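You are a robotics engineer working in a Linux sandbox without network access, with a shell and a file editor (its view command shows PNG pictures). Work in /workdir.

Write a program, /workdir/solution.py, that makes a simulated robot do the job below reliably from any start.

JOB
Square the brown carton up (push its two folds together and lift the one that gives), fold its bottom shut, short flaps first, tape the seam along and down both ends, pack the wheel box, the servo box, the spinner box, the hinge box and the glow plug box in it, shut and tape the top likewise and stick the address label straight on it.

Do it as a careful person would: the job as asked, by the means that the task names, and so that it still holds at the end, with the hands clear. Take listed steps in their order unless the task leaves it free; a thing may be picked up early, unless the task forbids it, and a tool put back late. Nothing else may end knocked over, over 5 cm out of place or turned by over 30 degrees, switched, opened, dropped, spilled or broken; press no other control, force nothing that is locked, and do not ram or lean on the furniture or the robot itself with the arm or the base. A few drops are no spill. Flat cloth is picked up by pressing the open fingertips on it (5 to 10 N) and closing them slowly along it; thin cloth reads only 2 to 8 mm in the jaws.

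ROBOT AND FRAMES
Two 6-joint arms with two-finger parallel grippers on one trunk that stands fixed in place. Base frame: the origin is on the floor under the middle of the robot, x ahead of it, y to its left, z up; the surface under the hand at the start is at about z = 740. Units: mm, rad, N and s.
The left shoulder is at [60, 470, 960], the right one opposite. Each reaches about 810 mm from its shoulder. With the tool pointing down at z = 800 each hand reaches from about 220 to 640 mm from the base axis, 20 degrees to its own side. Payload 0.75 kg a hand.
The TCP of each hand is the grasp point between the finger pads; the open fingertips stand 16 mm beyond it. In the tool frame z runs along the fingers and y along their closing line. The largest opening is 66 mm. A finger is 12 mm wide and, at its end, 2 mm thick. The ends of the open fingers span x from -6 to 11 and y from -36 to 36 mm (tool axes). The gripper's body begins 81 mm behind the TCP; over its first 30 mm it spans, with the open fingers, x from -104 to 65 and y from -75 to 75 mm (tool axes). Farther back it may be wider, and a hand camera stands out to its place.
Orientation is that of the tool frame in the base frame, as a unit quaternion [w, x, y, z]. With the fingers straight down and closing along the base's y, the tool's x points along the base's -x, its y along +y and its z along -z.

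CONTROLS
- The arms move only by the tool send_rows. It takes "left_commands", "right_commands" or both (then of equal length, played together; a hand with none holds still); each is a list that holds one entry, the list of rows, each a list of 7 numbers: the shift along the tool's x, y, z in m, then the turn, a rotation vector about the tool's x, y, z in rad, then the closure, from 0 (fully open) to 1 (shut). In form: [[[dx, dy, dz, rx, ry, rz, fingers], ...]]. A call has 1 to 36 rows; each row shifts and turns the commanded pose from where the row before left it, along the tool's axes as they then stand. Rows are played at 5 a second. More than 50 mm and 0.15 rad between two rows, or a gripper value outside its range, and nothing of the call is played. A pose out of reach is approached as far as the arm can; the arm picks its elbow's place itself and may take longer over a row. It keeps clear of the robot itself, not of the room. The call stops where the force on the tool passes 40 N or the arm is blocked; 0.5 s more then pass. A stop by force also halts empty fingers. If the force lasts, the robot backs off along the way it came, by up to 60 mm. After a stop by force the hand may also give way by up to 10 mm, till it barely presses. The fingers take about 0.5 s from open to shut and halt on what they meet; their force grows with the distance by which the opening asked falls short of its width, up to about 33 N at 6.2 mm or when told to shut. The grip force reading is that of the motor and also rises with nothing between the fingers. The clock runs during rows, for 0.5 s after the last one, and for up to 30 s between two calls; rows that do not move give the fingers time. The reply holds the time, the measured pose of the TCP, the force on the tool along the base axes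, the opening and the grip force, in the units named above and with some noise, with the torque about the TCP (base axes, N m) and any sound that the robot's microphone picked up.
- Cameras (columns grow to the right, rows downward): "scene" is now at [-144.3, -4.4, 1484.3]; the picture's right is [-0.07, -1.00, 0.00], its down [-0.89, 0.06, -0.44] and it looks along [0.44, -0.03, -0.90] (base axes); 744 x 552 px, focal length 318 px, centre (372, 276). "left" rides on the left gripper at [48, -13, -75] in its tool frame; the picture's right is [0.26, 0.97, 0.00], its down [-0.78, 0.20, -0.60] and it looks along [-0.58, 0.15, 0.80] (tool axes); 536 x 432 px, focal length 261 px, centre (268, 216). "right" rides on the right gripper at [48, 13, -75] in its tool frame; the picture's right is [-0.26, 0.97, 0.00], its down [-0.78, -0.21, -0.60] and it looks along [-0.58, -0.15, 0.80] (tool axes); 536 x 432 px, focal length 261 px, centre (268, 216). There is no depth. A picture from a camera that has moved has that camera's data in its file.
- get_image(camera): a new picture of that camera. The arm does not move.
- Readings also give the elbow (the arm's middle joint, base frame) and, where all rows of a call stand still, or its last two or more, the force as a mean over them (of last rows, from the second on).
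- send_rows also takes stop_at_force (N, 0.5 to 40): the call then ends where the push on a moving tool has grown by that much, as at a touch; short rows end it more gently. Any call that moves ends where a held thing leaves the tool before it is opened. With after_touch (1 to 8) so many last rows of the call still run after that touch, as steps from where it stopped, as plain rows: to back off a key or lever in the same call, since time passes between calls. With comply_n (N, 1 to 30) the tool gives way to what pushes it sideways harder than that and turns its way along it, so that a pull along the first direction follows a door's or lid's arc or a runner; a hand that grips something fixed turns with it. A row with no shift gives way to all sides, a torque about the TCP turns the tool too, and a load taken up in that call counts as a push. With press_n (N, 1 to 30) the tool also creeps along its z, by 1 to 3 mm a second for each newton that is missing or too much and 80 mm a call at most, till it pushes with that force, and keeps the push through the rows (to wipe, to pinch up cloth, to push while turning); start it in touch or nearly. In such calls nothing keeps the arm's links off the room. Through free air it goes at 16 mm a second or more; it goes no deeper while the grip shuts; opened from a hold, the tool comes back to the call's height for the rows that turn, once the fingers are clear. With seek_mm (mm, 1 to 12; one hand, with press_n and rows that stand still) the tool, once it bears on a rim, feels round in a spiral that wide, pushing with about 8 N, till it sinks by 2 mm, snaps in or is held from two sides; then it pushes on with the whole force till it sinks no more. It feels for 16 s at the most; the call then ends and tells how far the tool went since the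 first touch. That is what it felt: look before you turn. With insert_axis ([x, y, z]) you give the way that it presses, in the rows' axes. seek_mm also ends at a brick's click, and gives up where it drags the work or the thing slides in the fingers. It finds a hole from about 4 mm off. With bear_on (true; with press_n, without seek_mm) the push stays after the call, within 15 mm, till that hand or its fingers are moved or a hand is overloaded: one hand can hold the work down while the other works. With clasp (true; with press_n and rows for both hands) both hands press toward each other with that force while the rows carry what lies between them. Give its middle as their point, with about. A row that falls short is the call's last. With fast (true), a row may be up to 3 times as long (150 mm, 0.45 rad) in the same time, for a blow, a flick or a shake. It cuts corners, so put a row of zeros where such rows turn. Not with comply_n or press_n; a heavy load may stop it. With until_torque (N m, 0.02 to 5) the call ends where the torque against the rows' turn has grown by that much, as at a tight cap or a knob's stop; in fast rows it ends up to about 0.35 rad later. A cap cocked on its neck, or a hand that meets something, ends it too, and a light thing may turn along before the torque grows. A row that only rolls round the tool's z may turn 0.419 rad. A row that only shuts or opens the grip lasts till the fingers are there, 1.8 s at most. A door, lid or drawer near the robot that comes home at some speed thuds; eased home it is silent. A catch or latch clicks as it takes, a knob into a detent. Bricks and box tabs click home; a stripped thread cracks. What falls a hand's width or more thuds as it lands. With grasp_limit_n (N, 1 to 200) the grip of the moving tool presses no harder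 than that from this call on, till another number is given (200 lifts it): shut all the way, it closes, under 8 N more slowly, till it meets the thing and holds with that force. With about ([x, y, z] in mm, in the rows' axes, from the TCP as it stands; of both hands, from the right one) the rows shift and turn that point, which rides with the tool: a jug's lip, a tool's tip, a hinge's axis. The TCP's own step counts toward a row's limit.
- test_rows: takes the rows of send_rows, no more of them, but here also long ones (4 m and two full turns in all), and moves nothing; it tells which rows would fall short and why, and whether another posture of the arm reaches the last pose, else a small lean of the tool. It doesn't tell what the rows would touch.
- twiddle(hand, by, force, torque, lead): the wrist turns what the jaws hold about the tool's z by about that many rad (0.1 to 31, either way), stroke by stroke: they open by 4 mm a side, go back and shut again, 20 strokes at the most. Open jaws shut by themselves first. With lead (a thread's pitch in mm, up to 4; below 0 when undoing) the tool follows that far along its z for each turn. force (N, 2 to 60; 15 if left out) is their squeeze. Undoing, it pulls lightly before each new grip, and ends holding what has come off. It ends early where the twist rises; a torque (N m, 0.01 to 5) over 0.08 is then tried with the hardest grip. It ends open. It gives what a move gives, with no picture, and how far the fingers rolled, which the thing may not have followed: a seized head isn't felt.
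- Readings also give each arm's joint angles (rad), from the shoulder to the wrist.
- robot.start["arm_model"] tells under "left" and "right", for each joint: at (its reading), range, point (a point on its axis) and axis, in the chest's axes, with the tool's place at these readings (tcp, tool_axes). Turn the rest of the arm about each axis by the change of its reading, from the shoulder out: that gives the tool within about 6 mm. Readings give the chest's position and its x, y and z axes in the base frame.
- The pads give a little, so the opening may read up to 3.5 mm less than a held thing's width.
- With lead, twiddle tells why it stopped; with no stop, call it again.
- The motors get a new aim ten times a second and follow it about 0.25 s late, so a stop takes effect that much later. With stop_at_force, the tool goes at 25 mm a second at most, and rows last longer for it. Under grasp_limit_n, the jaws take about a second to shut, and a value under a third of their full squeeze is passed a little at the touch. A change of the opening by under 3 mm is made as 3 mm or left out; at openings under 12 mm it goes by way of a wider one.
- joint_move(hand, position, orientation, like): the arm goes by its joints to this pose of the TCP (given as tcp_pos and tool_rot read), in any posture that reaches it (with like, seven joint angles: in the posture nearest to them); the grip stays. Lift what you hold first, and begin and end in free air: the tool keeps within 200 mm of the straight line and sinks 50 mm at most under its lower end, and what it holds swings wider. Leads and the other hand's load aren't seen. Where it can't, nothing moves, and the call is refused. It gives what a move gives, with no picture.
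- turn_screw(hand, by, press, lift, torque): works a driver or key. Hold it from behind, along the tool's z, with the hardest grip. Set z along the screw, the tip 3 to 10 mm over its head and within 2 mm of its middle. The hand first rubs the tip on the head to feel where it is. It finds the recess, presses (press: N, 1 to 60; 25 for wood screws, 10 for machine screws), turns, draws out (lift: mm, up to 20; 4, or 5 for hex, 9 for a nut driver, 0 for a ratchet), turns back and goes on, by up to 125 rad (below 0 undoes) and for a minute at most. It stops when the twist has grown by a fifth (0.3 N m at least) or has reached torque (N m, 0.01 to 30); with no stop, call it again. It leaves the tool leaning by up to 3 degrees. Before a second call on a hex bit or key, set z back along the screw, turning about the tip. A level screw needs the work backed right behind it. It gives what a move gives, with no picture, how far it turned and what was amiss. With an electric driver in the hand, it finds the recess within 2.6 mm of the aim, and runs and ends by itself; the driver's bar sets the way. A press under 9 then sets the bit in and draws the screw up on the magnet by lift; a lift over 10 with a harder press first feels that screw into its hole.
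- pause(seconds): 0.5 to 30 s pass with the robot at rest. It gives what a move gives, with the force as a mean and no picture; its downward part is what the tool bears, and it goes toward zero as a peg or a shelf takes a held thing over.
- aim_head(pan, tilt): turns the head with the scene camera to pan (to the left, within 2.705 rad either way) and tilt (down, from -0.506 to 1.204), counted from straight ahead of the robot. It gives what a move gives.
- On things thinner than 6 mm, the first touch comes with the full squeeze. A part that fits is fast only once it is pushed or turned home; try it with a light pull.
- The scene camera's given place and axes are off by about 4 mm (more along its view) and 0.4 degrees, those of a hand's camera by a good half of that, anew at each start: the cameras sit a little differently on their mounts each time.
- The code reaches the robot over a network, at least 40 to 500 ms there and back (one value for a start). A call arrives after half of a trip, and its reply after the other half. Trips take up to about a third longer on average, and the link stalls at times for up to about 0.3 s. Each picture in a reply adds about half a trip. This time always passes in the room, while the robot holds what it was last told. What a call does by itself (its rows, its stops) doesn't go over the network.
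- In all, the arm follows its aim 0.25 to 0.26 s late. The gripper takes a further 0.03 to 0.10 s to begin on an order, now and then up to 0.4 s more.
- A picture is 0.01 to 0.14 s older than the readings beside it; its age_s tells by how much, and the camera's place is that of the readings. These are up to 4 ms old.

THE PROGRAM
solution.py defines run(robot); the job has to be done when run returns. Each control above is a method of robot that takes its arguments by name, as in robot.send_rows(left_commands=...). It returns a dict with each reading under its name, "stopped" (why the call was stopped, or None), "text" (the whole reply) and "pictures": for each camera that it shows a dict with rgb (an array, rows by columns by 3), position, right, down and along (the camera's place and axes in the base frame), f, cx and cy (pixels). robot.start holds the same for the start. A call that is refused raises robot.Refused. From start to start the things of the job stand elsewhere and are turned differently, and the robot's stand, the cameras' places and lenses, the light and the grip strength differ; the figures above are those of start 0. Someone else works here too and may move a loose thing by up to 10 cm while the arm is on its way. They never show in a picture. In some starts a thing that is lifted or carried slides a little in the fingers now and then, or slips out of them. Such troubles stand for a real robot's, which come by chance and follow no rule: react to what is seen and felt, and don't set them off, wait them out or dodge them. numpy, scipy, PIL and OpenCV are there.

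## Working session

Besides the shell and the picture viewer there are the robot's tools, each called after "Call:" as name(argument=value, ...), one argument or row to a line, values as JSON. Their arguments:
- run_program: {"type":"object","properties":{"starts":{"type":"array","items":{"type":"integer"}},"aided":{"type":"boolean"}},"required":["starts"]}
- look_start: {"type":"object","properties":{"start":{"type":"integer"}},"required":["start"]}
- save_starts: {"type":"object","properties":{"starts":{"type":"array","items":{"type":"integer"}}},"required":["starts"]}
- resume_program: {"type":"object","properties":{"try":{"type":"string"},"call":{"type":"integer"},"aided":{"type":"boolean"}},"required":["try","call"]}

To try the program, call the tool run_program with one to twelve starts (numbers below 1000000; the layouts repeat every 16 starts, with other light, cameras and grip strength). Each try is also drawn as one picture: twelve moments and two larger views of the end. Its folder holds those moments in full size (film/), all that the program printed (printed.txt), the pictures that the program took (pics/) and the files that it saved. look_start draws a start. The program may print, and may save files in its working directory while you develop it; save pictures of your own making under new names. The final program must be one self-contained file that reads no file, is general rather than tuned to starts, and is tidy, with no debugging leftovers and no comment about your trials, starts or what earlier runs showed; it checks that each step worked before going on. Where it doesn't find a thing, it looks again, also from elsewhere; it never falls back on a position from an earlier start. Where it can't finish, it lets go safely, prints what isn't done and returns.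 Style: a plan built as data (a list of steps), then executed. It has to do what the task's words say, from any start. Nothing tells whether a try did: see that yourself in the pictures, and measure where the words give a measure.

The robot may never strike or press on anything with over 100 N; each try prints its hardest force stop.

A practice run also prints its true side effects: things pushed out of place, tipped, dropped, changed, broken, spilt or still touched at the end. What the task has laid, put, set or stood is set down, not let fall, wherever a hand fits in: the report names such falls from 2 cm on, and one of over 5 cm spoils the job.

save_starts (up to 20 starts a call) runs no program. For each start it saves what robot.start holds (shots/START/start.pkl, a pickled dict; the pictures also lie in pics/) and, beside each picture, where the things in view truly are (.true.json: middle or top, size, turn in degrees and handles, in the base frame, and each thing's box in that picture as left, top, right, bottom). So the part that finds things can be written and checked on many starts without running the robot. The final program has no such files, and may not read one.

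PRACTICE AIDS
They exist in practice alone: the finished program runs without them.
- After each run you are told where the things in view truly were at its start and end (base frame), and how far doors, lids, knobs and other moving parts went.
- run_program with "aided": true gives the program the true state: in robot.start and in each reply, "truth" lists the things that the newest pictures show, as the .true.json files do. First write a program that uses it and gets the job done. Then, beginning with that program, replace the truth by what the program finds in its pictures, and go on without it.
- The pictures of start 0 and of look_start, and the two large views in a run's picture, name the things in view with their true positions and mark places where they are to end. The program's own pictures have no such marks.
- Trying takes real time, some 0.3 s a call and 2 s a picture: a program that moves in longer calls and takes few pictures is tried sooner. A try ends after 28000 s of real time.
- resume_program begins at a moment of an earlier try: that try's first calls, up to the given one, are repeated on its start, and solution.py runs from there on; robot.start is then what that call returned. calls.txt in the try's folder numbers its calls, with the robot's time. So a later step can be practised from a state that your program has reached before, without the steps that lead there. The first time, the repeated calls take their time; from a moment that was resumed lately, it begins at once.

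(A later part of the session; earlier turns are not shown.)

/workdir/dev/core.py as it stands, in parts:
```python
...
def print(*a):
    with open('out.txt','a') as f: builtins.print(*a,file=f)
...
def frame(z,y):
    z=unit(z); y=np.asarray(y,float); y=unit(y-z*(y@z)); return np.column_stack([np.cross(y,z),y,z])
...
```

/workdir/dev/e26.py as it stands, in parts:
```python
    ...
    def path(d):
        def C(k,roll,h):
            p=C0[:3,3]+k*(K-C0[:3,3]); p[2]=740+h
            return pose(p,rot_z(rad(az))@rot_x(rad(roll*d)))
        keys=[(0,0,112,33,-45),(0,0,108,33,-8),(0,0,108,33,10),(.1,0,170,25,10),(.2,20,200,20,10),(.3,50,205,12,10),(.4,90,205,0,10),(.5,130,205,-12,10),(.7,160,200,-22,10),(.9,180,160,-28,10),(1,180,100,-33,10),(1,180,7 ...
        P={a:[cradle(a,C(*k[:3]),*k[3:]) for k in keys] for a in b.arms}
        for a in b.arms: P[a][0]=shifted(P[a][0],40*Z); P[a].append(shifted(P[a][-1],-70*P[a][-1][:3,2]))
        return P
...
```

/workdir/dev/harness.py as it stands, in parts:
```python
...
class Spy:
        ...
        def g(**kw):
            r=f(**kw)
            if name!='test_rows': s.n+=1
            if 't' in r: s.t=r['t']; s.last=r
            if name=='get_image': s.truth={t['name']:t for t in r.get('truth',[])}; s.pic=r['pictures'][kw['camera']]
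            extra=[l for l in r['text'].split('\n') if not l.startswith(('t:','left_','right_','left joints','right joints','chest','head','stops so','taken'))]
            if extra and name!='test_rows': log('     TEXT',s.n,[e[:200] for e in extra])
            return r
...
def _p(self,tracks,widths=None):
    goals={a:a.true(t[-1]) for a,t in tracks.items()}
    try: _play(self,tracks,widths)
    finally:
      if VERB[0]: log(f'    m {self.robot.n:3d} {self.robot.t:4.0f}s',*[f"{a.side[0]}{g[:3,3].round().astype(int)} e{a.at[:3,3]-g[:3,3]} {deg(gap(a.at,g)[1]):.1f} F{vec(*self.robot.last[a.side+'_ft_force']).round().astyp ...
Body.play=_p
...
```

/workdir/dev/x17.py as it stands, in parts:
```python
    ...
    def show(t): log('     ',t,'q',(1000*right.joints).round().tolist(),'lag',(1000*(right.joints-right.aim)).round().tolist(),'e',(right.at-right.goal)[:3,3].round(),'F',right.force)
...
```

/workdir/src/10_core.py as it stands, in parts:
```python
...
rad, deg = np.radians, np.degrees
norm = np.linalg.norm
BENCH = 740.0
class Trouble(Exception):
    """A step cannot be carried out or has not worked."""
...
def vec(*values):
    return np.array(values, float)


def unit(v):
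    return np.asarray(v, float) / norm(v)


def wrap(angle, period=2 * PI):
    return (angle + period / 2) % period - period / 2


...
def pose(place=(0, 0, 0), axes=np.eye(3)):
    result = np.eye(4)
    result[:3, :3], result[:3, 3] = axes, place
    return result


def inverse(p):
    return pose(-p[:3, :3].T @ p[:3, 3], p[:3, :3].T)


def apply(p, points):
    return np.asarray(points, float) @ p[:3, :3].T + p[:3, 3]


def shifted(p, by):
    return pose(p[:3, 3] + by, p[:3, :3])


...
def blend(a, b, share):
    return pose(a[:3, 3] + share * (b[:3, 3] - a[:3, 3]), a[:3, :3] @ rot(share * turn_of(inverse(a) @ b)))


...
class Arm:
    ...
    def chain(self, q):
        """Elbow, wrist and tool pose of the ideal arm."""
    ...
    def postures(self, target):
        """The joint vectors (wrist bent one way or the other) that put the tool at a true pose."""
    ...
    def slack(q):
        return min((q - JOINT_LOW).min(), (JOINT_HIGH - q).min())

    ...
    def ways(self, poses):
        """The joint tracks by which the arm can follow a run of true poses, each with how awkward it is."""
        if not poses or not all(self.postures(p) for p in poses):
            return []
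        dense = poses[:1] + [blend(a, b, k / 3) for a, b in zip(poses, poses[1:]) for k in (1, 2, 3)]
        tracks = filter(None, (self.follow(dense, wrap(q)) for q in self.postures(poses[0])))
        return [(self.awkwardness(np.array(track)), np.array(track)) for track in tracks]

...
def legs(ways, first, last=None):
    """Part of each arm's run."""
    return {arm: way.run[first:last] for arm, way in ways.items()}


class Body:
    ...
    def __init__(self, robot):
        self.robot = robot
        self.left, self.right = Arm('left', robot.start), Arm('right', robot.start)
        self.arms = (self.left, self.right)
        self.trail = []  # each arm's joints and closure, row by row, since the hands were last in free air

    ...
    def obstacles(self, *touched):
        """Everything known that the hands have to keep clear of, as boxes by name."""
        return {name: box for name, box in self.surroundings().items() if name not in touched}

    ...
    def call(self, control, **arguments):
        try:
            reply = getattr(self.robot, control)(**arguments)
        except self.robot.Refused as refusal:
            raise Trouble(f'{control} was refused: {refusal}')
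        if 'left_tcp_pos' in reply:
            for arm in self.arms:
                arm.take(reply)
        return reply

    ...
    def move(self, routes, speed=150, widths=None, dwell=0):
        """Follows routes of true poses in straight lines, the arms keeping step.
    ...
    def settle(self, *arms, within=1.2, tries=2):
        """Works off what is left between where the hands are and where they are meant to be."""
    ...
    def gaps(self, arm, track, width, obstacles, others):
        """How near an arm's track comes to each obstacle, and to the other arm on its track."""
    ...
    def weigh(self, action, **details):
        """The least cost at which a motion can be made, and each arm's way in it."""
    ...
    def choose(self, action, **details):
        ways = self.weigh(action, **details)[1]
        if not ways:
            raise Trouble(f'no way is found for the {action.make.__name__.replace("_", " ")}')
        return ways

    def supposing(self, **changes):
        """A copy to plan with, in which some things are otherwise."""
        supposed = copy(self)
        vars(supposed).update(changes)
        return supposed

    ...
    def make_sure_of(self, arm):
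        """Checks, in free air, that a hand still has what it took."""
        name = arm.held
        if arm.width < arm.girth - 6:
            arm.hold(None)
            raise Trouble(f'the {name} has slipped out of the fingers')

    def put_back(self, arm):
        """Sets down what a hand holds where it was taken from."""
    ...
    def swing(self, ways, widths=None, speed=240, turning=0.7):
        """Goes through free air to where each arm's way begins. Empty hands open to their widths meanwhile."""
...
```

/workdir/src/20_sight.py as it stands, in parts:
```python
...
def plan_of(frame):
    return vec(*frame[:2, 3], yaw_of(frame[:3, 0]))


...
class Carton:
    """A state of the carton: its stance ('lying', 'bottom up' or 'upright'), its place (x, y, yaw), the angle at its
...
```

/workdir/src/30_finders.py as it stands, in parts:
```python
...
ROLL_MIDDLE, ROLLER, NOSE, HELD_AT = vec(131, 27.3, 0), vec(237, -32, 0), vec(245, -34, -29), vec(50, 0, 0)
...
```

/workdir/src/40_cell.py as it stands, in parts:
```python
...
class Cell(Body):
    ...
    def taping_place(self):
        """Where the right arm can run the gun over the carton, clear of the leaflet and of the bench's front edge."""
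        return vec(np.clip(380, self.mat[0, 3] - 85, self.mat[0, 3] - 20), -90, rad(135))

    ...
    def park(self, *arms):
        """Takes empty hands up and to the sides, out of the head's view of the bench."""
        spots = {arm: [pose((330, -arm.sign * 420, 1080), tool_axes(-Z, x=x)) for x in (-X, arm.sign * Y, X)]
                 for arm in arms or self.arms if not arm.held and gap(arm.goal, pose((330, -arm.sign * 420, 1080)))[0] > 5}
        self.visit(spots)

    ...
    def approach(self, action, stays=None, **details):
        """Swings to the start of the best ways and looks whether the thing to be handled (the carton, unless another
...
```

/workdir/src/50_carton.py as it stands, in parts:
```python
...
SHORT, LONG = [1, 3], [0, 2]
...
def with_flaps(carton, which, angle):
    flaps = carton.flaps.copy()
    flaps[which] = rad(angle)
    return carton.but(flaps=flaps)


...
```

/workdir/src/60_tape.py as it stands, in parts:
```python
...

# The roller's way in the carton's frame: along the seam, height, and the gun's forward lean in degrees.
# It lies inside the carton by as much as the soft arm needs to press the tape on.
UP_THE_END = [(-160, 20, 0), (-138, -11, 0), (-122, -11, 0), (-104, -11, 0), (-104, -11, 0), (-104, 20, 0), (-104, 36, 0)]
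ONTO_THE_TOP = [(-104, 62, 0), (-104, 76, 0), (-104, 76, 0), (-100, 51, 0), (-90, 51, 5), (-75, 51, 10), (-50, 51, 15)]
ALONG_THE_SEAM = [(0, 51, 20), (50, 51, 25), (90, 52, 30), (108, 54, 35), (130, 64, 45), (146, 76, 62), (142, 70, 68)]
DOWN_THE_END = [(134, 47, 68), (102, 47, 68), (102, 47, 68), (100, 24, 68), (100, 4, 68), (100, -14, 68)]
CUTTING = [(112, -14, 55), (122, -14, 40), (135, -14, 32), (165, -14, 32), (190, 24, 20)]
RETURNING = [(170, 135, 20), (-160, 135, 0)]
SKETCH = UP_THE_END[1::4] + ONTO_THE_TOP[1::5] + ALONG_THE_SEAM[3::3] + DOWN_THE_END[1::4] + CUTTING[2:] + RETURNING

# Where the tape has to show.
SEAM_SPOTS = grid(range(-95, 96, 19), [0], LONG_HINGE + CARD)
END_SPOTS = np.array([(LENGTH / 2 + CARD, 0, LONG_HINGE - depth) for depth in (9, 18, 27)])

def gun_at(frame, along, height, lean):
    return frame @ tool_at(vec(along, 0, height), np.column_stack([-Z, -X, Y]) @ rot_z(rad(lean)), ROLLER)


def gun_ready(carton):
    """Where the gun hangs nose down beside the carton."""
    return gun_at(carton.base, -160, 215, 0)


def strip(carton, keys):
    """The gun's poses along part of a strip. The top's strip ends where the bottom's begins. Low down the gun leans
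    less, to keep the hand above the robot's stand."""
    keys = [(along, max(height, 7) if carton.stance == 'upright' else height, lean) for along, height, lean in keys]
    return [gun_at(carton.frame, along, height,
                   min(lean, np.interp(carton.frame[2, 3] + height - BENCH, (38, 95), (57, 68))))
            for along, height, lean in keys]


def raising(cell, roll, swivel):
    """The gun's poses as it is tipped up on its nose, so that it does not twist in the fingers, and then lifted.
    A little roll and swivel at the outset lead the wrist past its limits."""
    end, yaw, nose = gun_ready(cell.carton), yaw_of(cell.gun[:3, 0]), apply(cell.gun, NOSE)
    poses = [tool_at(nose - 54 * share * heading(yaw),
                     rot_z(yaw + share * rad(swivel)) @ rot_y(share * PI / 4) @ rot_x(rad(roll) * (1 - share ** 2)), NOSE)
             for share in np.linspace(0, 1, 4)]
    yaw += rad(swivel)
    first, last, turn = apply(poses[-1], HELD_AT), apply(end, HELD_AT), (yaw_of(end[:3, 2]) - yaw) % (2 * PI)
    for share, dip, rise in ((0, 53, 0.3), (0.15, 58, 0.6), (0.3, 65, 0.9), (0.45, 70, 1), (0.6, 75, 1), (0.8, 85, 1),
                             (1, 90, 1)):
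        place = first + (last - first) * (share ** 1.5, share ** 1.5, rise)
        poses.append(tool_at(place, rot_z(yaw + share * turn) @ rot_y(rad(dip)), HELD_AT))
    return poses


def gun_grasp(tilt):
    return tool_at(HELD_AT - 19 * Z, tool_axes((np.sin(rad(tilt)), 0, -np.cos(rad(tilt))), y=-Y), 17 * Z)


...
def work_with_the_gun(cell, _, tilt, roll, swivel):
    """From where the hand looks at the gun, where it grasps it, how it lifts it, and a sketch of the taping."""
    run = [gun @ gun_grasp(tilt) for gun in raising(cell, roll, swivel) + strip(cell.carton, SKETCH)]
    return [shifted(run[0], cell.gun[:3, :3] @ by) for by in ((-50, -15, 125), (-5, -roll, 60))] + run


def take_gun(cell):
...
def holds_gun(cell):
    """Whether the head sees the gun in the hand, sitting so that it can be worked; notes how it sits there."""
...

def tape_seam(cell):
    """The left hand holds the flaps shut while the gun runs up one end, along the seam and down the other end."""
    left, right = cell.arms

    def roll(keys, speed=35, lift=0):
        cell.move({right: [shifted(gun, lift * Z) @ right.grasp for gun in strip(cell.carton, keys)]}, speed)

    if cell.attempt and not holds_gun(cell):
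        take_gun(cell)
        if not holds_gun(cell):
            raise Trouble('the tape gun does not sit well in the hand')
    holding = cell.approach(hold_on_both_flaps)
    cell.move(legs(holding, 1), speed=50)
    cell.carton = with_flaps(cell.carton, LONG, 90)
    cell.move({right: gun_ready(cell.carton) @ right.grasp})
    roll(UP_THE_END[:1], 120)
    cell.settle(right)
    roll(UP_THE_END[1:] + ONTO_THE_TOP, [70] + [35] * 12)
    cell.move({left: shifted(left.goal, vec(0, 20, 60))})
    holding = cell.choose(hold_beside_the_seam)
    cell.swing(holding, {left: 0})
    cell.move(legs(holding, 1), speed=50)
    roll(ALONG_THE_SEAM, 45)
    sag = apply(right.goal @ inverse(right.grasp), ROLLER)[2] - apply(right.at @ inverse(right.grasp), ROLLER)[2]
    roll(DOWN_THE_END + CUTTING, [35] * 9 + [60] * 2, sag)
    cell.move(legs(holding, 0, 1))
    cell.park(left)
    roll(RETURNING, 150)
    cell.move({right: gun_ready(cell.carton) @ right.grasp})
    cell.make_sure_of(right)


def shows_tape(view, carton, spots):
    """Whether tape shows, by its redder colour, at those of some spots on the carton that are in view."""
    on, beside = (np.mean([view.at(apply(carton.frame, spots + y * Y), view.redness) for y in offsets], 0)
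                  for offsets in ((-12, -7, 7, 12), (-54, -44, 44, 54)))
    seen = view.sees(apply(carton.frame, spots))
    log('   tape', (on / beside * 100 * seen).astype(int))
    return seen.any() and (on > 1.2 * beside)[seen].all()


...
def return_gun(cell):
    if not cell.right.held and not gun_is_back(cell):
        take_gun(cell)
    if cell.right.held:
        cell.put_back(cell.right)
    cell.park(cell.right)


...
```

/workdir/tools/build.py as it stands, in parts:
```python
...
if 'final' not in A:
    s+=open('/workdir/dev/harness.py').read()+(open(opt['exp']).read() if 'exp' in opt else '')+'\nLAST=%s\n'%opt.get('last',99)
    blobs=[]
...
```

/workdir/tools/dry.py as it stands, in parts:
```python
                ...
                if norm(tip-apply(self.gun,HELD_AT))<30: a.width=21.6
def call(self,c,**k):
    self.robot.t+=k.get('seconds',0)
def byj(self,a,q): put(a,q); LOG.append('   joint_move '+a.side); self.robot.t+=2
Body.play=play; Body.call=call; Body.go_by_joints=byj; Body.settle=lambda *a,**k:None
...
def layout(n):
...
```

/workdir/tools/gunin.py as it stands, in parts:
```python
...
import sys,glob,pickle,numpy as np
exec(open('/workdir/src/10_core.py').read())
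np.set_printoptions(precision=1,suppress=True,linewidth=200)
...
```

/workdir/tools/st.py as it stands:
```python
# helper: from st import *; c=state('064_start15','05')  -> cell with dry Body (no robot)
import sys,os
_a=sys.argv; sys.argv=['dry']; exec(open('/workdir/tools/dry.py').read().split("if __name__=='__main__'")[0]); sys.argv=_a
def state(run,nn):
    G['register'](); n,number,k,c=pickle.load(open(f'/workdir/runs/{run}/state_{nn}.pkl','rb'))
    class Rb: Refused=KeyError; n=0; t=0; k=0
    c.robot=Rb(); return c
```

```bash
cd /workdir && cat > /tmp/s3.py <<'EOF'
exec(open('/workdir/tools/st.py').read())
def reach(a,track): return np.array([norm((a.chain(q)[1]-a.shoulder)[:2]) for q in track])
FULL=UP_THE_END+ONTO_THE_TOP+ALONG_THE_SEAM+DOWN_THE_END+CUTTING+RETURNING
for n in map(int,sys.argv[1:]):
    c=layout(n); m=c.mat[:2,3]; print('####',n,m)
    x0=np.clip(380,m[0]-85,m[0]-20)
    for y,az in((-90,135),(-105,135),(-120,135),(-135,135),(-90,140),(-105,139),(-120,139),(-90,144)):
        p=vec(x0,y,rad(az)); line=f'{x0:.0f} {y} {az} '
        for st,tilt in (('bottom up',30),('upright',30),('upright',37),('upright',42)):
            d=c.supposing(boxes={},carton=Carton(st,p)); a=d.right
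            W=a.ways([g@gun_grasp(tilt) for g in strip(d.carton,FULL)]); W=[w for w in W if w[1][0,4]>0]
            if not W: line+='|  none   '; continue
            t=W[0][1]; line+=f'| r{reach(a,t).max():.0f} {np.abs(t[:,4]).min():.2f}'
        class C2(Cell): taping_place=p
        d=c.supposing(boxes={},carton=Carton('bottom up',p)); d.__class__=C2; u=d.supposing(carton=Carton('upright',p)); k=d.supposing(carton=Carton('upright',c.packing_place))
        l=d.supposing(carton=Carton('lying',(c.carton.plan[0],max(-85,m[1]-70),c.carton.plan[2]),rad(86)))
        r=[l.weigh(lift_by_the_flap)[0],d.weigh(short_fold,deepest=172)[0],d.weigh(long_fold)[0],d.weigh(hold_on_both_flaps)[0],d.weigh(hold_beside_the_seam)[0],d.weigh(roll_over)[0],k.weigh(carry_by_the_flaps,place=p)[0],u.weigh(short_fold,deepest=155)[0],u.weigh(long_fold)[0],u.weigh(hold_on_both_flaps)[0],u.weigh(hold_beside_the_seam)[0]]
        print(line,'||',' '.join('%3.0f'%v for v in r),flush=True)
EOF
(python3 /tmp/s3.py 0 2 > /tmp/a.txt & python3 /tmp/s3.py 14 15 10 > /tmp/b.txt; wait); cat /tmp/a.txt /tmp/b.txt
```

```text
#### 0 [ 365. -185.]
345 -90 135 | r559 0.24| r559 0.09| r584 0.23|  none    ||   7   7   5   2   1   9   4  15   7   3   1
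345 -105 135 | r545 0.27| r545 0.09| r570 0.26| r588 0.35 ||   7   8   5   2   1   9   4  15   8   3   1
345 -120 135 | r530 0.31| r530 0.08| r555 0.28| r573 0.37 ||   7   8   5   2   1  10   4  15   9   3   1
345 -135 135 | r515 0.34| r515 0.08| r541 0.28| r558 0.39 ||   7   8   5   2   2  11   4  17   8   3   2
345 -90 140 | r527 0.34| r527 0.09| r553 0.29| r571 0.40 ||   7   7   5   2   1  10   4  15   8   3   1
345 -105 139 | r519 0.34| r519 0.08| r544 0.28| r562 0.40 ||   7   7   5   2   1  11   4  15   8   3   1
345 -120 139 | r505 0.34| r505 0.08| r530 0.28| r548 0.42 ||   7   8   5   2   2  12   4  15   8   3   2
345 -90 144 | r501 0.33| r501 0.08| r526 0.28| r544 0.42 ||   7   7   5   2   1  13   4  14   7   3   1
#### 2 [415. -85.]
380 -90 135 | r553 0.29| r553 0.10| r578 0.28| r596 0.38 ||   7   8   4   3   1   9   4  15   8   4   1
380 -105 135 | r538 0.32| r538 0.09| r563 0.30| r581 0.40 ||   7   8   4   2   1   9   4  15   8   3   1
380 -120 135 | r523 0.34| r523 0.09| r548 0.29| r566 0.41 ||   7   8   4   2   2   9   4  18   8   3   2
380 -135 135 | r508 0.33| r508 0.08| r534 0.28| r552 0.42 ||   7   9   4   2   2   9   6  21   8   3   2
380 -90 140 | r520 0.34| r520 0.09| r545 0.30| r563 0.44 ||   7   7   5   2   1  10   4  15   7   3   1
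380 -105 139 | r512 0.33| r512 0.09| r537 0.29| r555 0.43 ||   7   8   4   2   1  10   4  15   7   3   1
380 -120 139 | r497 0.33| r497 0.08| r522 0.28| r540 0.42 ||   7   8   4   2   2  10   5  17   7   3   2
380 -90 144 | r492 0.33| r492 0.08| r517 0.29| r536 0.43 ||   7   7   5   2   1  13   4  15   7   3   1
#### 14 [515. -35.]
430 -90 135 | r547 0.36| r547 0.12| r572 0.33| r591 0.46 ||   8   8   4   3   2   9   4  18   7   4   1
430 -105 135 | r532 0.35| r532 0.11| r557 0.31| r576 0.46 ||   7  10   4   3   2   9   6  21   7   3   2
430 -120 135 | r517 0.34| r517 0.10| r542 0.30| r561 0.45 ||   7 inf   4   2   2   9 inf inf   6   3   2
430 -135 135 | r503 0.33| r503 0.09| r528 0.29| r546 0.43 ||   7 inf   4   2   2   9 inf inf   6   3   3
430 -90 140 | r513 0.34| r513 0.11| r537 0.31| r556 0.46 ||   8   8   4   2   1   9   4  17   7   3   1
430 -105 139 | r505 0.34| r505 0.10| r530 0.30| r548 0.45 ||   8   9   4   2   2   9   6  20   7   3   2
430 -120 139 | r490 0.33| r490 0.09| r515 0.29| r533 0.43 ||   8  14   4   2   2   9  11 inf   7   3   2
430 -90 144 | r484 0.33| r484 0.09| r509 0.30| r527 0.44 ||   9   8   4   2   2   9   5  17   6   2   1
#### 15 [465.  15.]
380 -90 135 | r553 0.29| r553 0.10| r578 0.28| r596 0.38 ||   6   8   4   3   1   9   4  15   8   4   1
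380 -105 135 | r538 0.32| r538 0.09| r563 0.30| r581 0.40 ||   6   8   4   2   1   9   4  15   8   3   1
380 -120 135 | r523 0.34| r523 0.09| r548 0.29| r566 0.41 ||   6   8   4   2   2   9   4  18   8   3   2
380 -135 135 | r508 0.33| r508 0.08| r534 0.28| r552 0.42 ||   6   9   4   2   2   9   6  21   8   3   2
380 -90 140 | r520 0.34| r520 0.09| r545 0.30| r563 0.44 ||   7   7   5   2   1  10   4  15   7   3   1
380 -105 139 | r512 0.33| r512 0.09| r537 0.29| r555 0.43 ||   7   8   4   2   1  10   4  15   7   3   1
380 -120 139 | r497 0.33| r497 0.08| r522 0.28| r540 0.42 ||   7   8   4   2   2  10   5  17   7   3   2
380 -90 144 | r492 0.33| r492 0.08| r517 0.29| r536 0.43 ||   7   7   5   2   1  12   4  15   7   3   1
#### 10 [ 515. -135.]
430 -90 135 | r547 0.36| r547 0.12| r572 0.33| r591 0.46 ||   9   8   4   3   2   9   4  18   7   4   1
430 -105 135 | r532 0.35| r532 0.11| r557 0.31| r576 0.46 ||   9  10   4   3   2   9   6  21   7   3   2
430 -120 135 | r517 0.34| r517 0.10| r542 0.30| r561 0.45 ||   9 inf   4   2   2   9 inf inf   6   3   2
430 -135 135 | r503 0.33| r503 0.09| r528 0.29| r546 0.43 ||   9 inf   4   2   2   9 inf inf   6   3   3
430 -90 140 | r513 0.34| r513 0.11| r537 0.31| r556 0.46 ||  10   8   4   2   1   9   4  17   7   3   1
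430 -105 139 | r505 0.34| r505 0.10| r530 0.30| r548 0.45 ||  10   9   4   2   2   9   6  20   7   3   2
430 -120 139 | r490 0.33| r490 0.09| r515 0.29| r533 0.43 ||  10  14   4   2   2  10  11 inf   7   3   2
430 -90 144 | r484 0.33| r484 0.09| r509 0.30| r527 0.44 ||  11   8   4   2   2  10   5  17   6   2   1
```

```bash
cd /workdir && cat > /tmp/s4.py <<'EOF'
exec(open('/workdir/tools/st.py').read())
c=state('074_start46','21'); print(c.carton.plan, deg(c.carton.plan[2]), plan_of(c.gun),c.gun[:3,3],c.label[:3,3],c.mat[:3,3])
a=c.right
for _,o in work_with_the_gun.options:
    run=work_with_the_gun.make(c,a,**o); W=a.ways(run)
    if W: print(o,[(round(w),{k:round(v) for k,v in c.gaps(a,t,50,c.obstacles(*work_with_the_gun.touched),[c.left.aim]).items() if v<12}) for w,t in W]); continue
    bad=[i for i,p in enumerate(run) if not a.postures(p)]; out=[]
    if bad: print(o,'reach',bad); continue
    for q in a.postures(run[0]):
        q=wrap(q); dense=run[:1]+[blend(x,y,k/3) for x,y in zip(run,run[1:]) for k in(1,2,3)]
        for i,p in enumerate(dense):
            q=min([q+wrap(k-q) for k in a.postures(p)] or [q*9],key=lambda k:np.abs(k-q).sum())
            if a.slack(q)<.02: out.append(f'limit at {i/3:.1f} {q.round(2).tolist()}'); break
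    print(o,out)
EOF
python3 /tmp/s4.py
```

```text
[418.3 -88.3   2.5] 141.64407524193666 [ 487.8 -499.7    0. ] [ 487.8 -499.7  769. ] [ 655.6 -305.6  814. ] [515.2 -37.4 740. ]
{'tilt': 30, 'roll': 0, 'swivel': 10} reach [7, 8]
{'tilt': 30, 'roll': 0, 'swivel': 30} reach [7]
{'tilt': 30, 'roll': 5, 'swivel': 10} reach [7, 8]
{'tilt': 37, 'roll': 0, 'swivel': 10} reach [7, 8]
{'tilt': 30, 'roll': 5, 'swivel': 30} reach [7]
{'tilt': 30, 'roll': 9, 'swivel': 10} reach [7, 8]
{'tilt': 37, 'roll': 0, 'swivel': 30} reach [8]
{'tilt': 37, 'roll': 5, 'swivel': 10} reach [7, 8]
{'tilt': 23, 'roll': 0, 'swivel': 10} reach [6, 7, 8]
{'tilt': 30, 'roll': 9, 'swivel': 30} reach [7]
{'tilt': 37, 'roll': 5, 'swivel': 30} reach [8]
{'tilt': 37, 'roll': 9, 'swivel': 10} reach [7, 8]
{'tilt': 23, 'roll': 0, 'swivel': 30} reach [6, 7]
{'tilt': 23, 'roll': 5, 'swivel': 10} reach [6, 7, 8]
{'tilt': 37, 'roll': 9, 'swivel': 30} reach [8]
{'tilt': 23, 'roll': 5, 'swivel': 30} reach [6, 7]
{'tilt': 23, 'roll': 9, 'swivel': 10} reach [6, 7, 8]
{'tilt': 23, 'roll': 9, 'swivel': 30} reach [6, 7]
```

```bash
cd /workdir
python3 - <<'EOF'
import sys; sys.path.insert(0,'tools'); from ed import sub
s=open('src/60_tape.py').read()
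a=s.index("# The roller's way in the carton's frame"); b=s.index("# Where the tape has to show.")
s=s[:a]+'''# The roller's way in the carton's frame: along the seam, height, and the gun's forward lean in degrees.
# It lies inside the carton by as much as the soft arm needs to press the tape on.
TO_THE_FIRST_END = [(-160, 20, 0), (-140, 4, 0), (-134, 11, 0)]
ONTO_THE_TOP = [(-102, 66, 0), (-104, 76, 0), (-104, 76, 0), (-100, 51, 0), (-90, 51, 5), (-75, 51, 10), (-50, 51, 15)]
ALONG_THE_SEAM = [(0, 51, 20), (50, 51, 25), (90, 52, 30), (108, 54, 35), (130, 64, 45), (144, 76, 60), (139, 70, 68)]
TO_THE_SECOND_END = [(134, 55, 68), (128, 55, 68)]
CUTTING = [(112, 8, 55), (122, 8, 40), (135, 8, 32), (165, 8, 32), (190, 24, 20)]
RETURNING = [(170, 135, 20), (-160, 135, 0)]
SKETCH = TO_THE_FIRST_END[1:2] + ONTO_THE_TOP[::6] + ALONG_THE_SEAM[3::3] + [(100, 8, 68)] + CUTTING[2:] + RETURNING
DRIFTS = (8, 15, 0)  # guesses at how far the leaning gun's weight bends the roller aside, unseen by the motors

'''+s[b:]
a=s.index("def strip(carton, keys):"); b=s.index("def raising(")
s=s[:a]+'''def strip(carton, keys, drift=0):
    """The gun's poses along part of a strip. Low down it leans less, to keep the hand above the robot's stand."""
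    return [gun_at(carton.frame @ pose(-drift * lean / 68 * Y), along, height,
                   min(lean, np.interp(carton.frame[2, 3] + height - BENCH, (38, 95), (57, 68))))
            for along, height, lean in keys]


'''+s[b:]
a=s.index("def tape_seam(cell):"); b=s.index("def shows_tape(")
s=s[:a]+'''def tape_seam(cell):
    """The left hand holds the flaps shut while the gun runs up one end, along the seam and down the other end.
    The fingers let the gun twist at little more than the force that the tape needs. So on each end the roller presses
    in by small steps until the tape is heard to take, and keeps pressing further in as it rolls."""
    (left, right), sag = cell.arms, np.zeros(3)

    def roll(keys, speed=35):
        guns = strip(cell.carton, keys, DRIFTS[cell.attempt])
        cell.move({right: [shifted(gun, -sag) @ right.grasp for gun in guns]}, speed)

    def press_on(steps, height, lean):
        girth = right.width
        for along in steps:
            roll([(along, height, lean)])
            if 'rip' in cell.heard or right.width > girth + 0.7:
                break
        return along

    if cell.attempt and not holds_gun(cell):
        take_gun(cell)
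        if not holds_gun(cell):
            raise Trouble('the tape gun does not sit well in the hand')
    holding = cell.approach(hold_on_both_flaps)
    cell.move(legs(holding, 1), speed=50)
    cell.carton = with_flaps(cell.carton, LONG, 90)
    cell.move({right: gun_ready(cell.carton) @ right.grasp})
    roll(TO_THE_FIRST_END[:1], 120)
    cell.settle(right)
    roll(TO_THE_FIRST_END[1:], 70)
    roll([(press_on(range(-112, -79, 4), 11, 0) + 10, 52, 0)] + ONTO_THE_TOP)
    cell.move({left: shifted(left.goal, vec(0, 20, 60))})
    holding = cell.choose(hold_beside_the_seam)
    cell.swing(holding, {left: 0})
    cell.move(legs(holding, 1), speed=50)
    roll(ALONG_THE_SEAM, 45)
    seam = cell.carton.frame[:3, 0]
    sag = apply(right.at @ inverse(right.grasp), ROLLER) - apply(right.goal @ inverse(right.grasp), ROLLER)
    sag -= seam * (sag @ seam)
    roll(TO_THE_SECOND_END, 20)
    roll([(press_on(range(120, 87, -4), 55, 68) - 10, 8, 68)] + CUTTING, [35] * 4 + [60] * 2)
    cell.move(legs(holding, 0, 1))
    cell.park(left)
    roll(RETURNING, 150)
    cell.move({right: gun_ready(cell.carton) @ right.grasp})
    cell.make_sure_of(right)


'''+s[b:]
open('src/60_tape.py','w').write(s)
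sub('src/60_tape.py','for depth in (9, 18, 27)])','for depth in (9, 18, 27, 36)])',
'''    for share, dip, rise in ((0, 53, 0.3), (0.15, 58, 0.6), (0.3, 65, 0.9), (0.45, 70, 1), (0.6, 75, 1), (0.8, 85, 1),
                             (1, 90, 1)):
        place = first + (last - first) * (share ** 1.5, share ** 1.5, rise)
''','''    outward = (cell.gun[:3, 3] - cell.right.shoulder) * (1, 1, 0)
    too_far = unit(outward) * max(0, norm(outward) - 350)
    for share, dip, rise, drawn_in in ((0, 53, 0.3, 0.6), (0.15, 58, 0.6, 1), (0.3, 65, 0.9, 1), (0.45, 70, 1, 0.7),
                                       (0.6, 75, 1, 0.4), (0.8, 85, 1, 0.2), (1, 90, 1, 0)):
        place = first + (last - first) * (share ** 1.5, share ** 1.5, rise) - drawn_in * too_far
''',
'''    if cell.right.held:
        cell.put_back(cell.right)
    cell.park(cell.right)''','''    if cell.right.held:
        holds_gun(cell)
        cell.put_back(cell.right)
    cell.park(cell.right)''')
sub('src/10_core.py',"""        if 'left_tcp_pos' in reply:
""","""        self.heard = reply.get('heard') or ''
        if 'left_tcp_pos' in reply:
""","""        self.trail = []  # each""","""        self.heard = ''
        self.trail = []  # each""")
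sub('src/40_cell.py','-90, rad(135))','-92, rad(140))')
sub('dev/harness.py',"""w{a.width}" for""","""w{a.width} g{self.robot.last[a.side+'_grasp_force']:.0f}" for""")
sub('tools/dry.py',"""def call(self,c,**k):
""","""def call(self,c,**k):
    self.heard=''
""")
EOF
cat src/70_boxes.py; tools/dryall
```

```text
# ---------------------------------------------------------------- the boxes

# Where each box goes: along the seam, and on which side of it. The tall ones stay clear of the short flaps' sweep.
SLOTS = {'wheel box': (64, 1), 'servo box': (3, 1), 'spinner box': (8, -1), 'hinge box': (-62, 1),
         'glow plug box': (-62, -1)}


def across(lie, quarter):
    return lie[1 - quarter % 2]


def box_grasp(lie, quarter=0, pitch=17, skew=0, roll=0):
    """The tool's pose in a box's frame: turned by some quarters, pitched about the closing line, and askew."""
    lowest = 3.5 + 8.5 * np.sin(rad(pitch)) + (across(lie, quarter) / 2 + 10) * np.sin(rad(abs(roll)))
    height = max(lie[2] - 20, lowest)
    ahead = 10 if lie[0] > 80 else (lie[2] - height) / 2 * np.tan(rad(pitch - 17))
    axes = rot_z(rad(skew)) @ rot_x(rad(roll)) @ tool_axes((-np.sin(rad(pitch)), 0, -np.cos(rad(pitch))), x=X)
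    return pose(axes=rot_z(quarter * PI / 2)) @ tool_at(vec(-ahead, 0, height), axes, TIP)


@motion('left', 60, quarter=(0, 2))
def grasp_of_a_box(cell, _, name, **grasp):
    """From where the hand looks at a box, where it grasps it, and the box lifted over its neighbours."""
    frame, lie = cell.boxes[name]
    if across(lie, grasp['quarter']) + 7 * bool(grasp.get('skew')) > 59:
        return []
    at = frame @ box_grasp(lie, **grasp)
    return [shifted(at, -85 * at[:3, 2]), shifted(at, -40 * at[:3, 2]), at, shifted(at, 50 * Z)]


@motion('left', 60, quarter=(0, 2, 1, 3), pitch=(17, 30, 40), skew=(0, 18, -18), roll=(0, 14, -14))
def carrying_aside(cell, arm, name, spot, quarter, pitch, skew, roll):
    lie = cell.boxes[name][1]
    run = grasp_of_a_box.make(cell, arm, name, quarter=quarter, pitch=pitch, skew=skew, roll=roll)
    down = spot @ shifted(box_grasp(lie, quarter, pitch), np.sin(rad(abs(roll))) * across(lie, quarter) / 2 * Z)
    return run and run + [shifted(down, 50 * Z), down, shifted(down, -70 * down[:3, 2])]


def over_the_slot(carton, name):
    along, side = SLOTS[name]
    return carton.base @ pose((0.3 * along, 15, 222), tool_axes(-Z, x=-side * Y))


@motion('left', 50, ('carton', 'bench'))
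def lowering_into_the_carton(cell, _, name, lie):
    """Near the carton's ends the box goes down aslant, so that the hand passes the short flaps."""
    along, side = SLOTS[name]
    base, lean = cell.carton.base, np.sign(along) * rad(15) * (abs(along) > 30)
    slot = base @ pose((along, side * (21 if lie[0] > 80 else 35), 7 if lean else 5), rot_z(-side * PI / 2))
    slot = turned(slot, -lean * base[:3, 1], apply(base, (along - np.sign(along) * lie[1] / 2, 0, 7)))
    down = slot @ box_grasp(lie)
    up = Z - np.tan(lean) * base[:3, 0]
    return [over_the_slot(cell.carton, name), shifted(down, 85 * up), shifted(down, 40 * up), down]


def at_box(cell, action, name):
    """A motion as it applies to one box."""
    return action._replace(width=cell.boxes[name][1][1] + 16, touched=(name,))


def can_be_taken(cell, name, frame, options=grasp_of_a_box.options):
    """Whether a box that lies there can be taken beside the open carton: as packing needs it, or by other grasps."""
    packing = Carton('upright', cell.packing_place, flaps=rad([-50, 0, -50, 0]))
    supposed = cell.supposing(boxes={**cell.boxes, name: (frame, cell.boxes[name][1])},
                              carton=cell.carton if cell.carton.stance == 'upright' else packing)
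    return supposed.weigh(at_box(cell, grasp_of_a_box, name)._replace(options=options), name=name)[0] < 13


def pick_box(cell, action, name):
    """Grasps a box in the best way of a motion that begins with its grasp. Returns that way."""
    arm = cell.left

    def box_stays():
        before, lie = cell.boxes[name]
        found = cell.box_in(cell.look(arm), name, (before, (130, 130)))
        if found and np.array_equal(found[1], lie):
            cell.boxes[name] = found
        else:
            cell.see_box(name)
        frame, now = cell.boxes[name]
        turn = wrap(plan_of(frame)[2] - plan_of(before)[2], PI)
        cell.boxes[name] = on_bench(*frame[:2, 3], plan_of(before)[2] + turn), now
        return norm(frame[:2, 3] - before[:2, 3]) < 14 and abs(turn) < 0.2 and np.array_equal(now, lie)

    way = cell.approach(at_box(cell, action, name), box_stays, name=name)[arm]
    width = across(cell.boxes[name][1], way.option['quarter'])
    cell.move({arm: way.run[1]}, widths={arm: width + 20})
    cell.settle(arm)
    cell.move({arm: way.run[2]}, speed=60, dwell=1)
    cell.pinch(name, {arm: width - 2}, 5)
    frame, lie = cell.boxes[name]
    arm.hold(name, inverse(frame) @ way.run[2], [(0, 0, lie[2] / 2, norm(lie[:2]) / 2)],
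             [shifted(way.run[2], 120 * Z), way.run[3], way.run[2], way.run[0]])
    return way


def set_down(cell):
    """Opens the left hand's fingers a little. Returns whether its box was still between them."""
    arm = cell.left
    held = arm.width > arm.girth - 6
    cell.grip({arm: arm.girth + 9})
    arm.hold(None)
    return held


def room_needed(cell, carton):
    """Balls (centres, radii) that cover where the carton will stand, and where the left hand goes to square it up."""
    taping, packing = on_bench(*cell.taping_place), on_bench(*cell.packing_place)
    centres = np.vstack([apply(taping, [(0, 0, 20)]), apply(packing, grid((-55, 0, 55), (-20, 20), 20))])
    radii = vec(160, *[105] * 6)
    if carton.stance == 'lying':
        track = cell.supposing(boxes={}, carton=carton).choose(push_on_the_folds)[cell.left].track
        hand, sizes = cell.left.balls(track, 0)
        edge = apply(carton.base, grid(np.linspace(-110, 110, 9), [(LENGTH + WIDTH) / 2 - 15], 10))
        centres, radii = np.vstack([centres, edge, *hand]), np.r_[radii, [28] * 9, np.tile(sizes + 8, len(hand))]
    return centres, radii


def keeps_out(lie, frame, room):
    return (box_distance(*block(lie * (-0.5, -0.5, 0), lie * (0.5, 0.5, 1), frame), room[0]) > room[1]).all()


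def may_stay(cell, name, room):
    frame, lie = cell.boxes[name]
    return keeps_out(lie, frame, room) and can_be_taken(cell, name, frame, carrying_aside.options)


def free_spots(cell, name, room, count=5):
    """The nearest frames to which a box can be moved."""
    (frame, lie), shoulder = cell.boxes[name], cell.left.shoulder
    places = apply(cell.mat, grid(np.arange(FRONT_EDGE + 45, 160, 22), np.arange(LEFT_EDGE - 45, 200, -22), 10))
    reach = norm((places - shoulder)[:, :2], axis=1)
    gaps = np.min([box_distance(*box, places) for box in cell.obstacles('bench', name).values()], axis=0)
    usable = (reach > 230) & (reach < 540) & (gaps > lie[1] / 2 + 30) & (gaps > lie[0] / 2 + 12)
    effort = norm(places - frame[:3, 3], axis=1) + 3 * np.maximum(0, lie[0] / 2 + 40 - gaps)
    spots = []
    for place in places[usable][np.argsort(effort[usable])]:
        spot = on_bench(*place[:2], plan_of(frame)[2] + yaw_of(place - shoulder) - yaw_of(frame[:3, 3] - shoulder))
        if (all(gap(spot, other)[0] > 40 for other in spots) and keeps_out(lie, shifted(spot, -12 * Y), room)
                and can_be_taken(cell, name, shifted(spot, -12 * Y))):
            spots.append(spot)
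        if len(spots) == count:
            break
    return spots


def move_aside(cell, name, room):
    arm = cell.left
    way = pick_box(cell, carrying_aside._replace(shared=choices(spot=free_spots(cell, name, room))), name)
    cell.move({arm: way.run[3]}, speed=100)
    cell.make_sure_of(arm)
    cell.move({arm: way.run[4:6]}, speed=[150, 60], dwell=1)
    held = set_down(cell)
    cell.move({arm: way.run[6]})
    if not held:
        raise Trouble(f'the {name} has slipped out of the fingers')
    cell.boxes[name] = way.option['spot'], cell.boxes[name][1]


def make_room(cell):
    """Moves aside the boxes that are in the way of the carton or would be out of reach behind it, and the flat carton
    if a hand has no room beside it."""
    nudge = needed_nudge(cell)
    room = room_needed(cell, nudged(cell.carton, **nudge) if nudge else cell.carton)
    for name in sorted(cell.boxes, key=lambda name: cell.boxes[name][0][1, 3]):
        if not may_stay(cell, name, room):
            move_aside(cell, name, room)
    if nudge:
        nudge_carton(cell, nudge)


def has_room(cell):
    cell.park()
    view = cell.look()
    for name in cell.boxes:
        cell.see_box(name, view)
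    if needed_nudge(cell):
        return False
    centres, radii = room_needed(cell, cell.carton)
    return all(may_stay(cell, name, (centres, radii - 8)) for name in cell.boxes)


def pack(cell, name):
    arm = cell.left
    cell.park(cell.right)
    if not arm.held:
        if not can_be_taken(cell, name, cell.boxes[name][0]):
            move_aside(cell, name, room_needed(cell, cell.carton))
        pick_box(cell, grasp_of_a_box, name)
        cell.move({arm: arm.way_back[0]})
        cell.make_sure_of(arm)
    cell.see_carton()
    way = cell.approach(lowering_into_the_carton, name=name, lie=cell.boxes[name][1])[arm]
    cell.make_sure_of(arm)
    cell.move({arm: way.run[1:]}, speed=[150, 120, 50], dwell=1)
    if set_down(cell):
        del cell.boxes[name]
    cell.move({arm: way.run[2::-1]})


def is_packed(cell, name):
    """Whether the fingers have set the box down in the carton, or the hand's camera sees it there.
    If not, it is found again on the bench."""
    arm = cell.left
    if name in cell.boxes and not arm.held:
        looking = cell.visit({arm: [over_the_slot(cell.carton, name)]}, {arm: FULL_OPENING})
        if looking and lies_inside(cell.look(arm), name, cell.carton):
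            del cell.boxes[name]
        else:
            cell.see_box(name)
    return name not in cell.boxes
##### 0 mat (365, -185) gun [ 312. -686. 0.2]
Traceback (most recent call last):
 File "/workdir/tools/dry.py", line 69, in <module>
 s.act(c,*s.details)
 ~~~~~^^^^^^^^^^^^^^
 File "<string>", line 1892, in return_gun
 File "<string>", line 1787, in holds_gun
AttributeError: 'NoneType' object has no attribute 'balls'
##### 8 mat (415, -35) gun [ 413. -532. 0.1]
Traceback (most recent call last):
 File "/workdir/tools/dry.py", line 69, in <module>
 s.act(c,*s.details)
 ~~~~~^^^^^^^^^^^^^^
 File "<string>", line 1892, in return_gun
 File "<string>", line 1787, in holds_gun
AttributeError: 'NoneType' object has no attribute 'balls'
```

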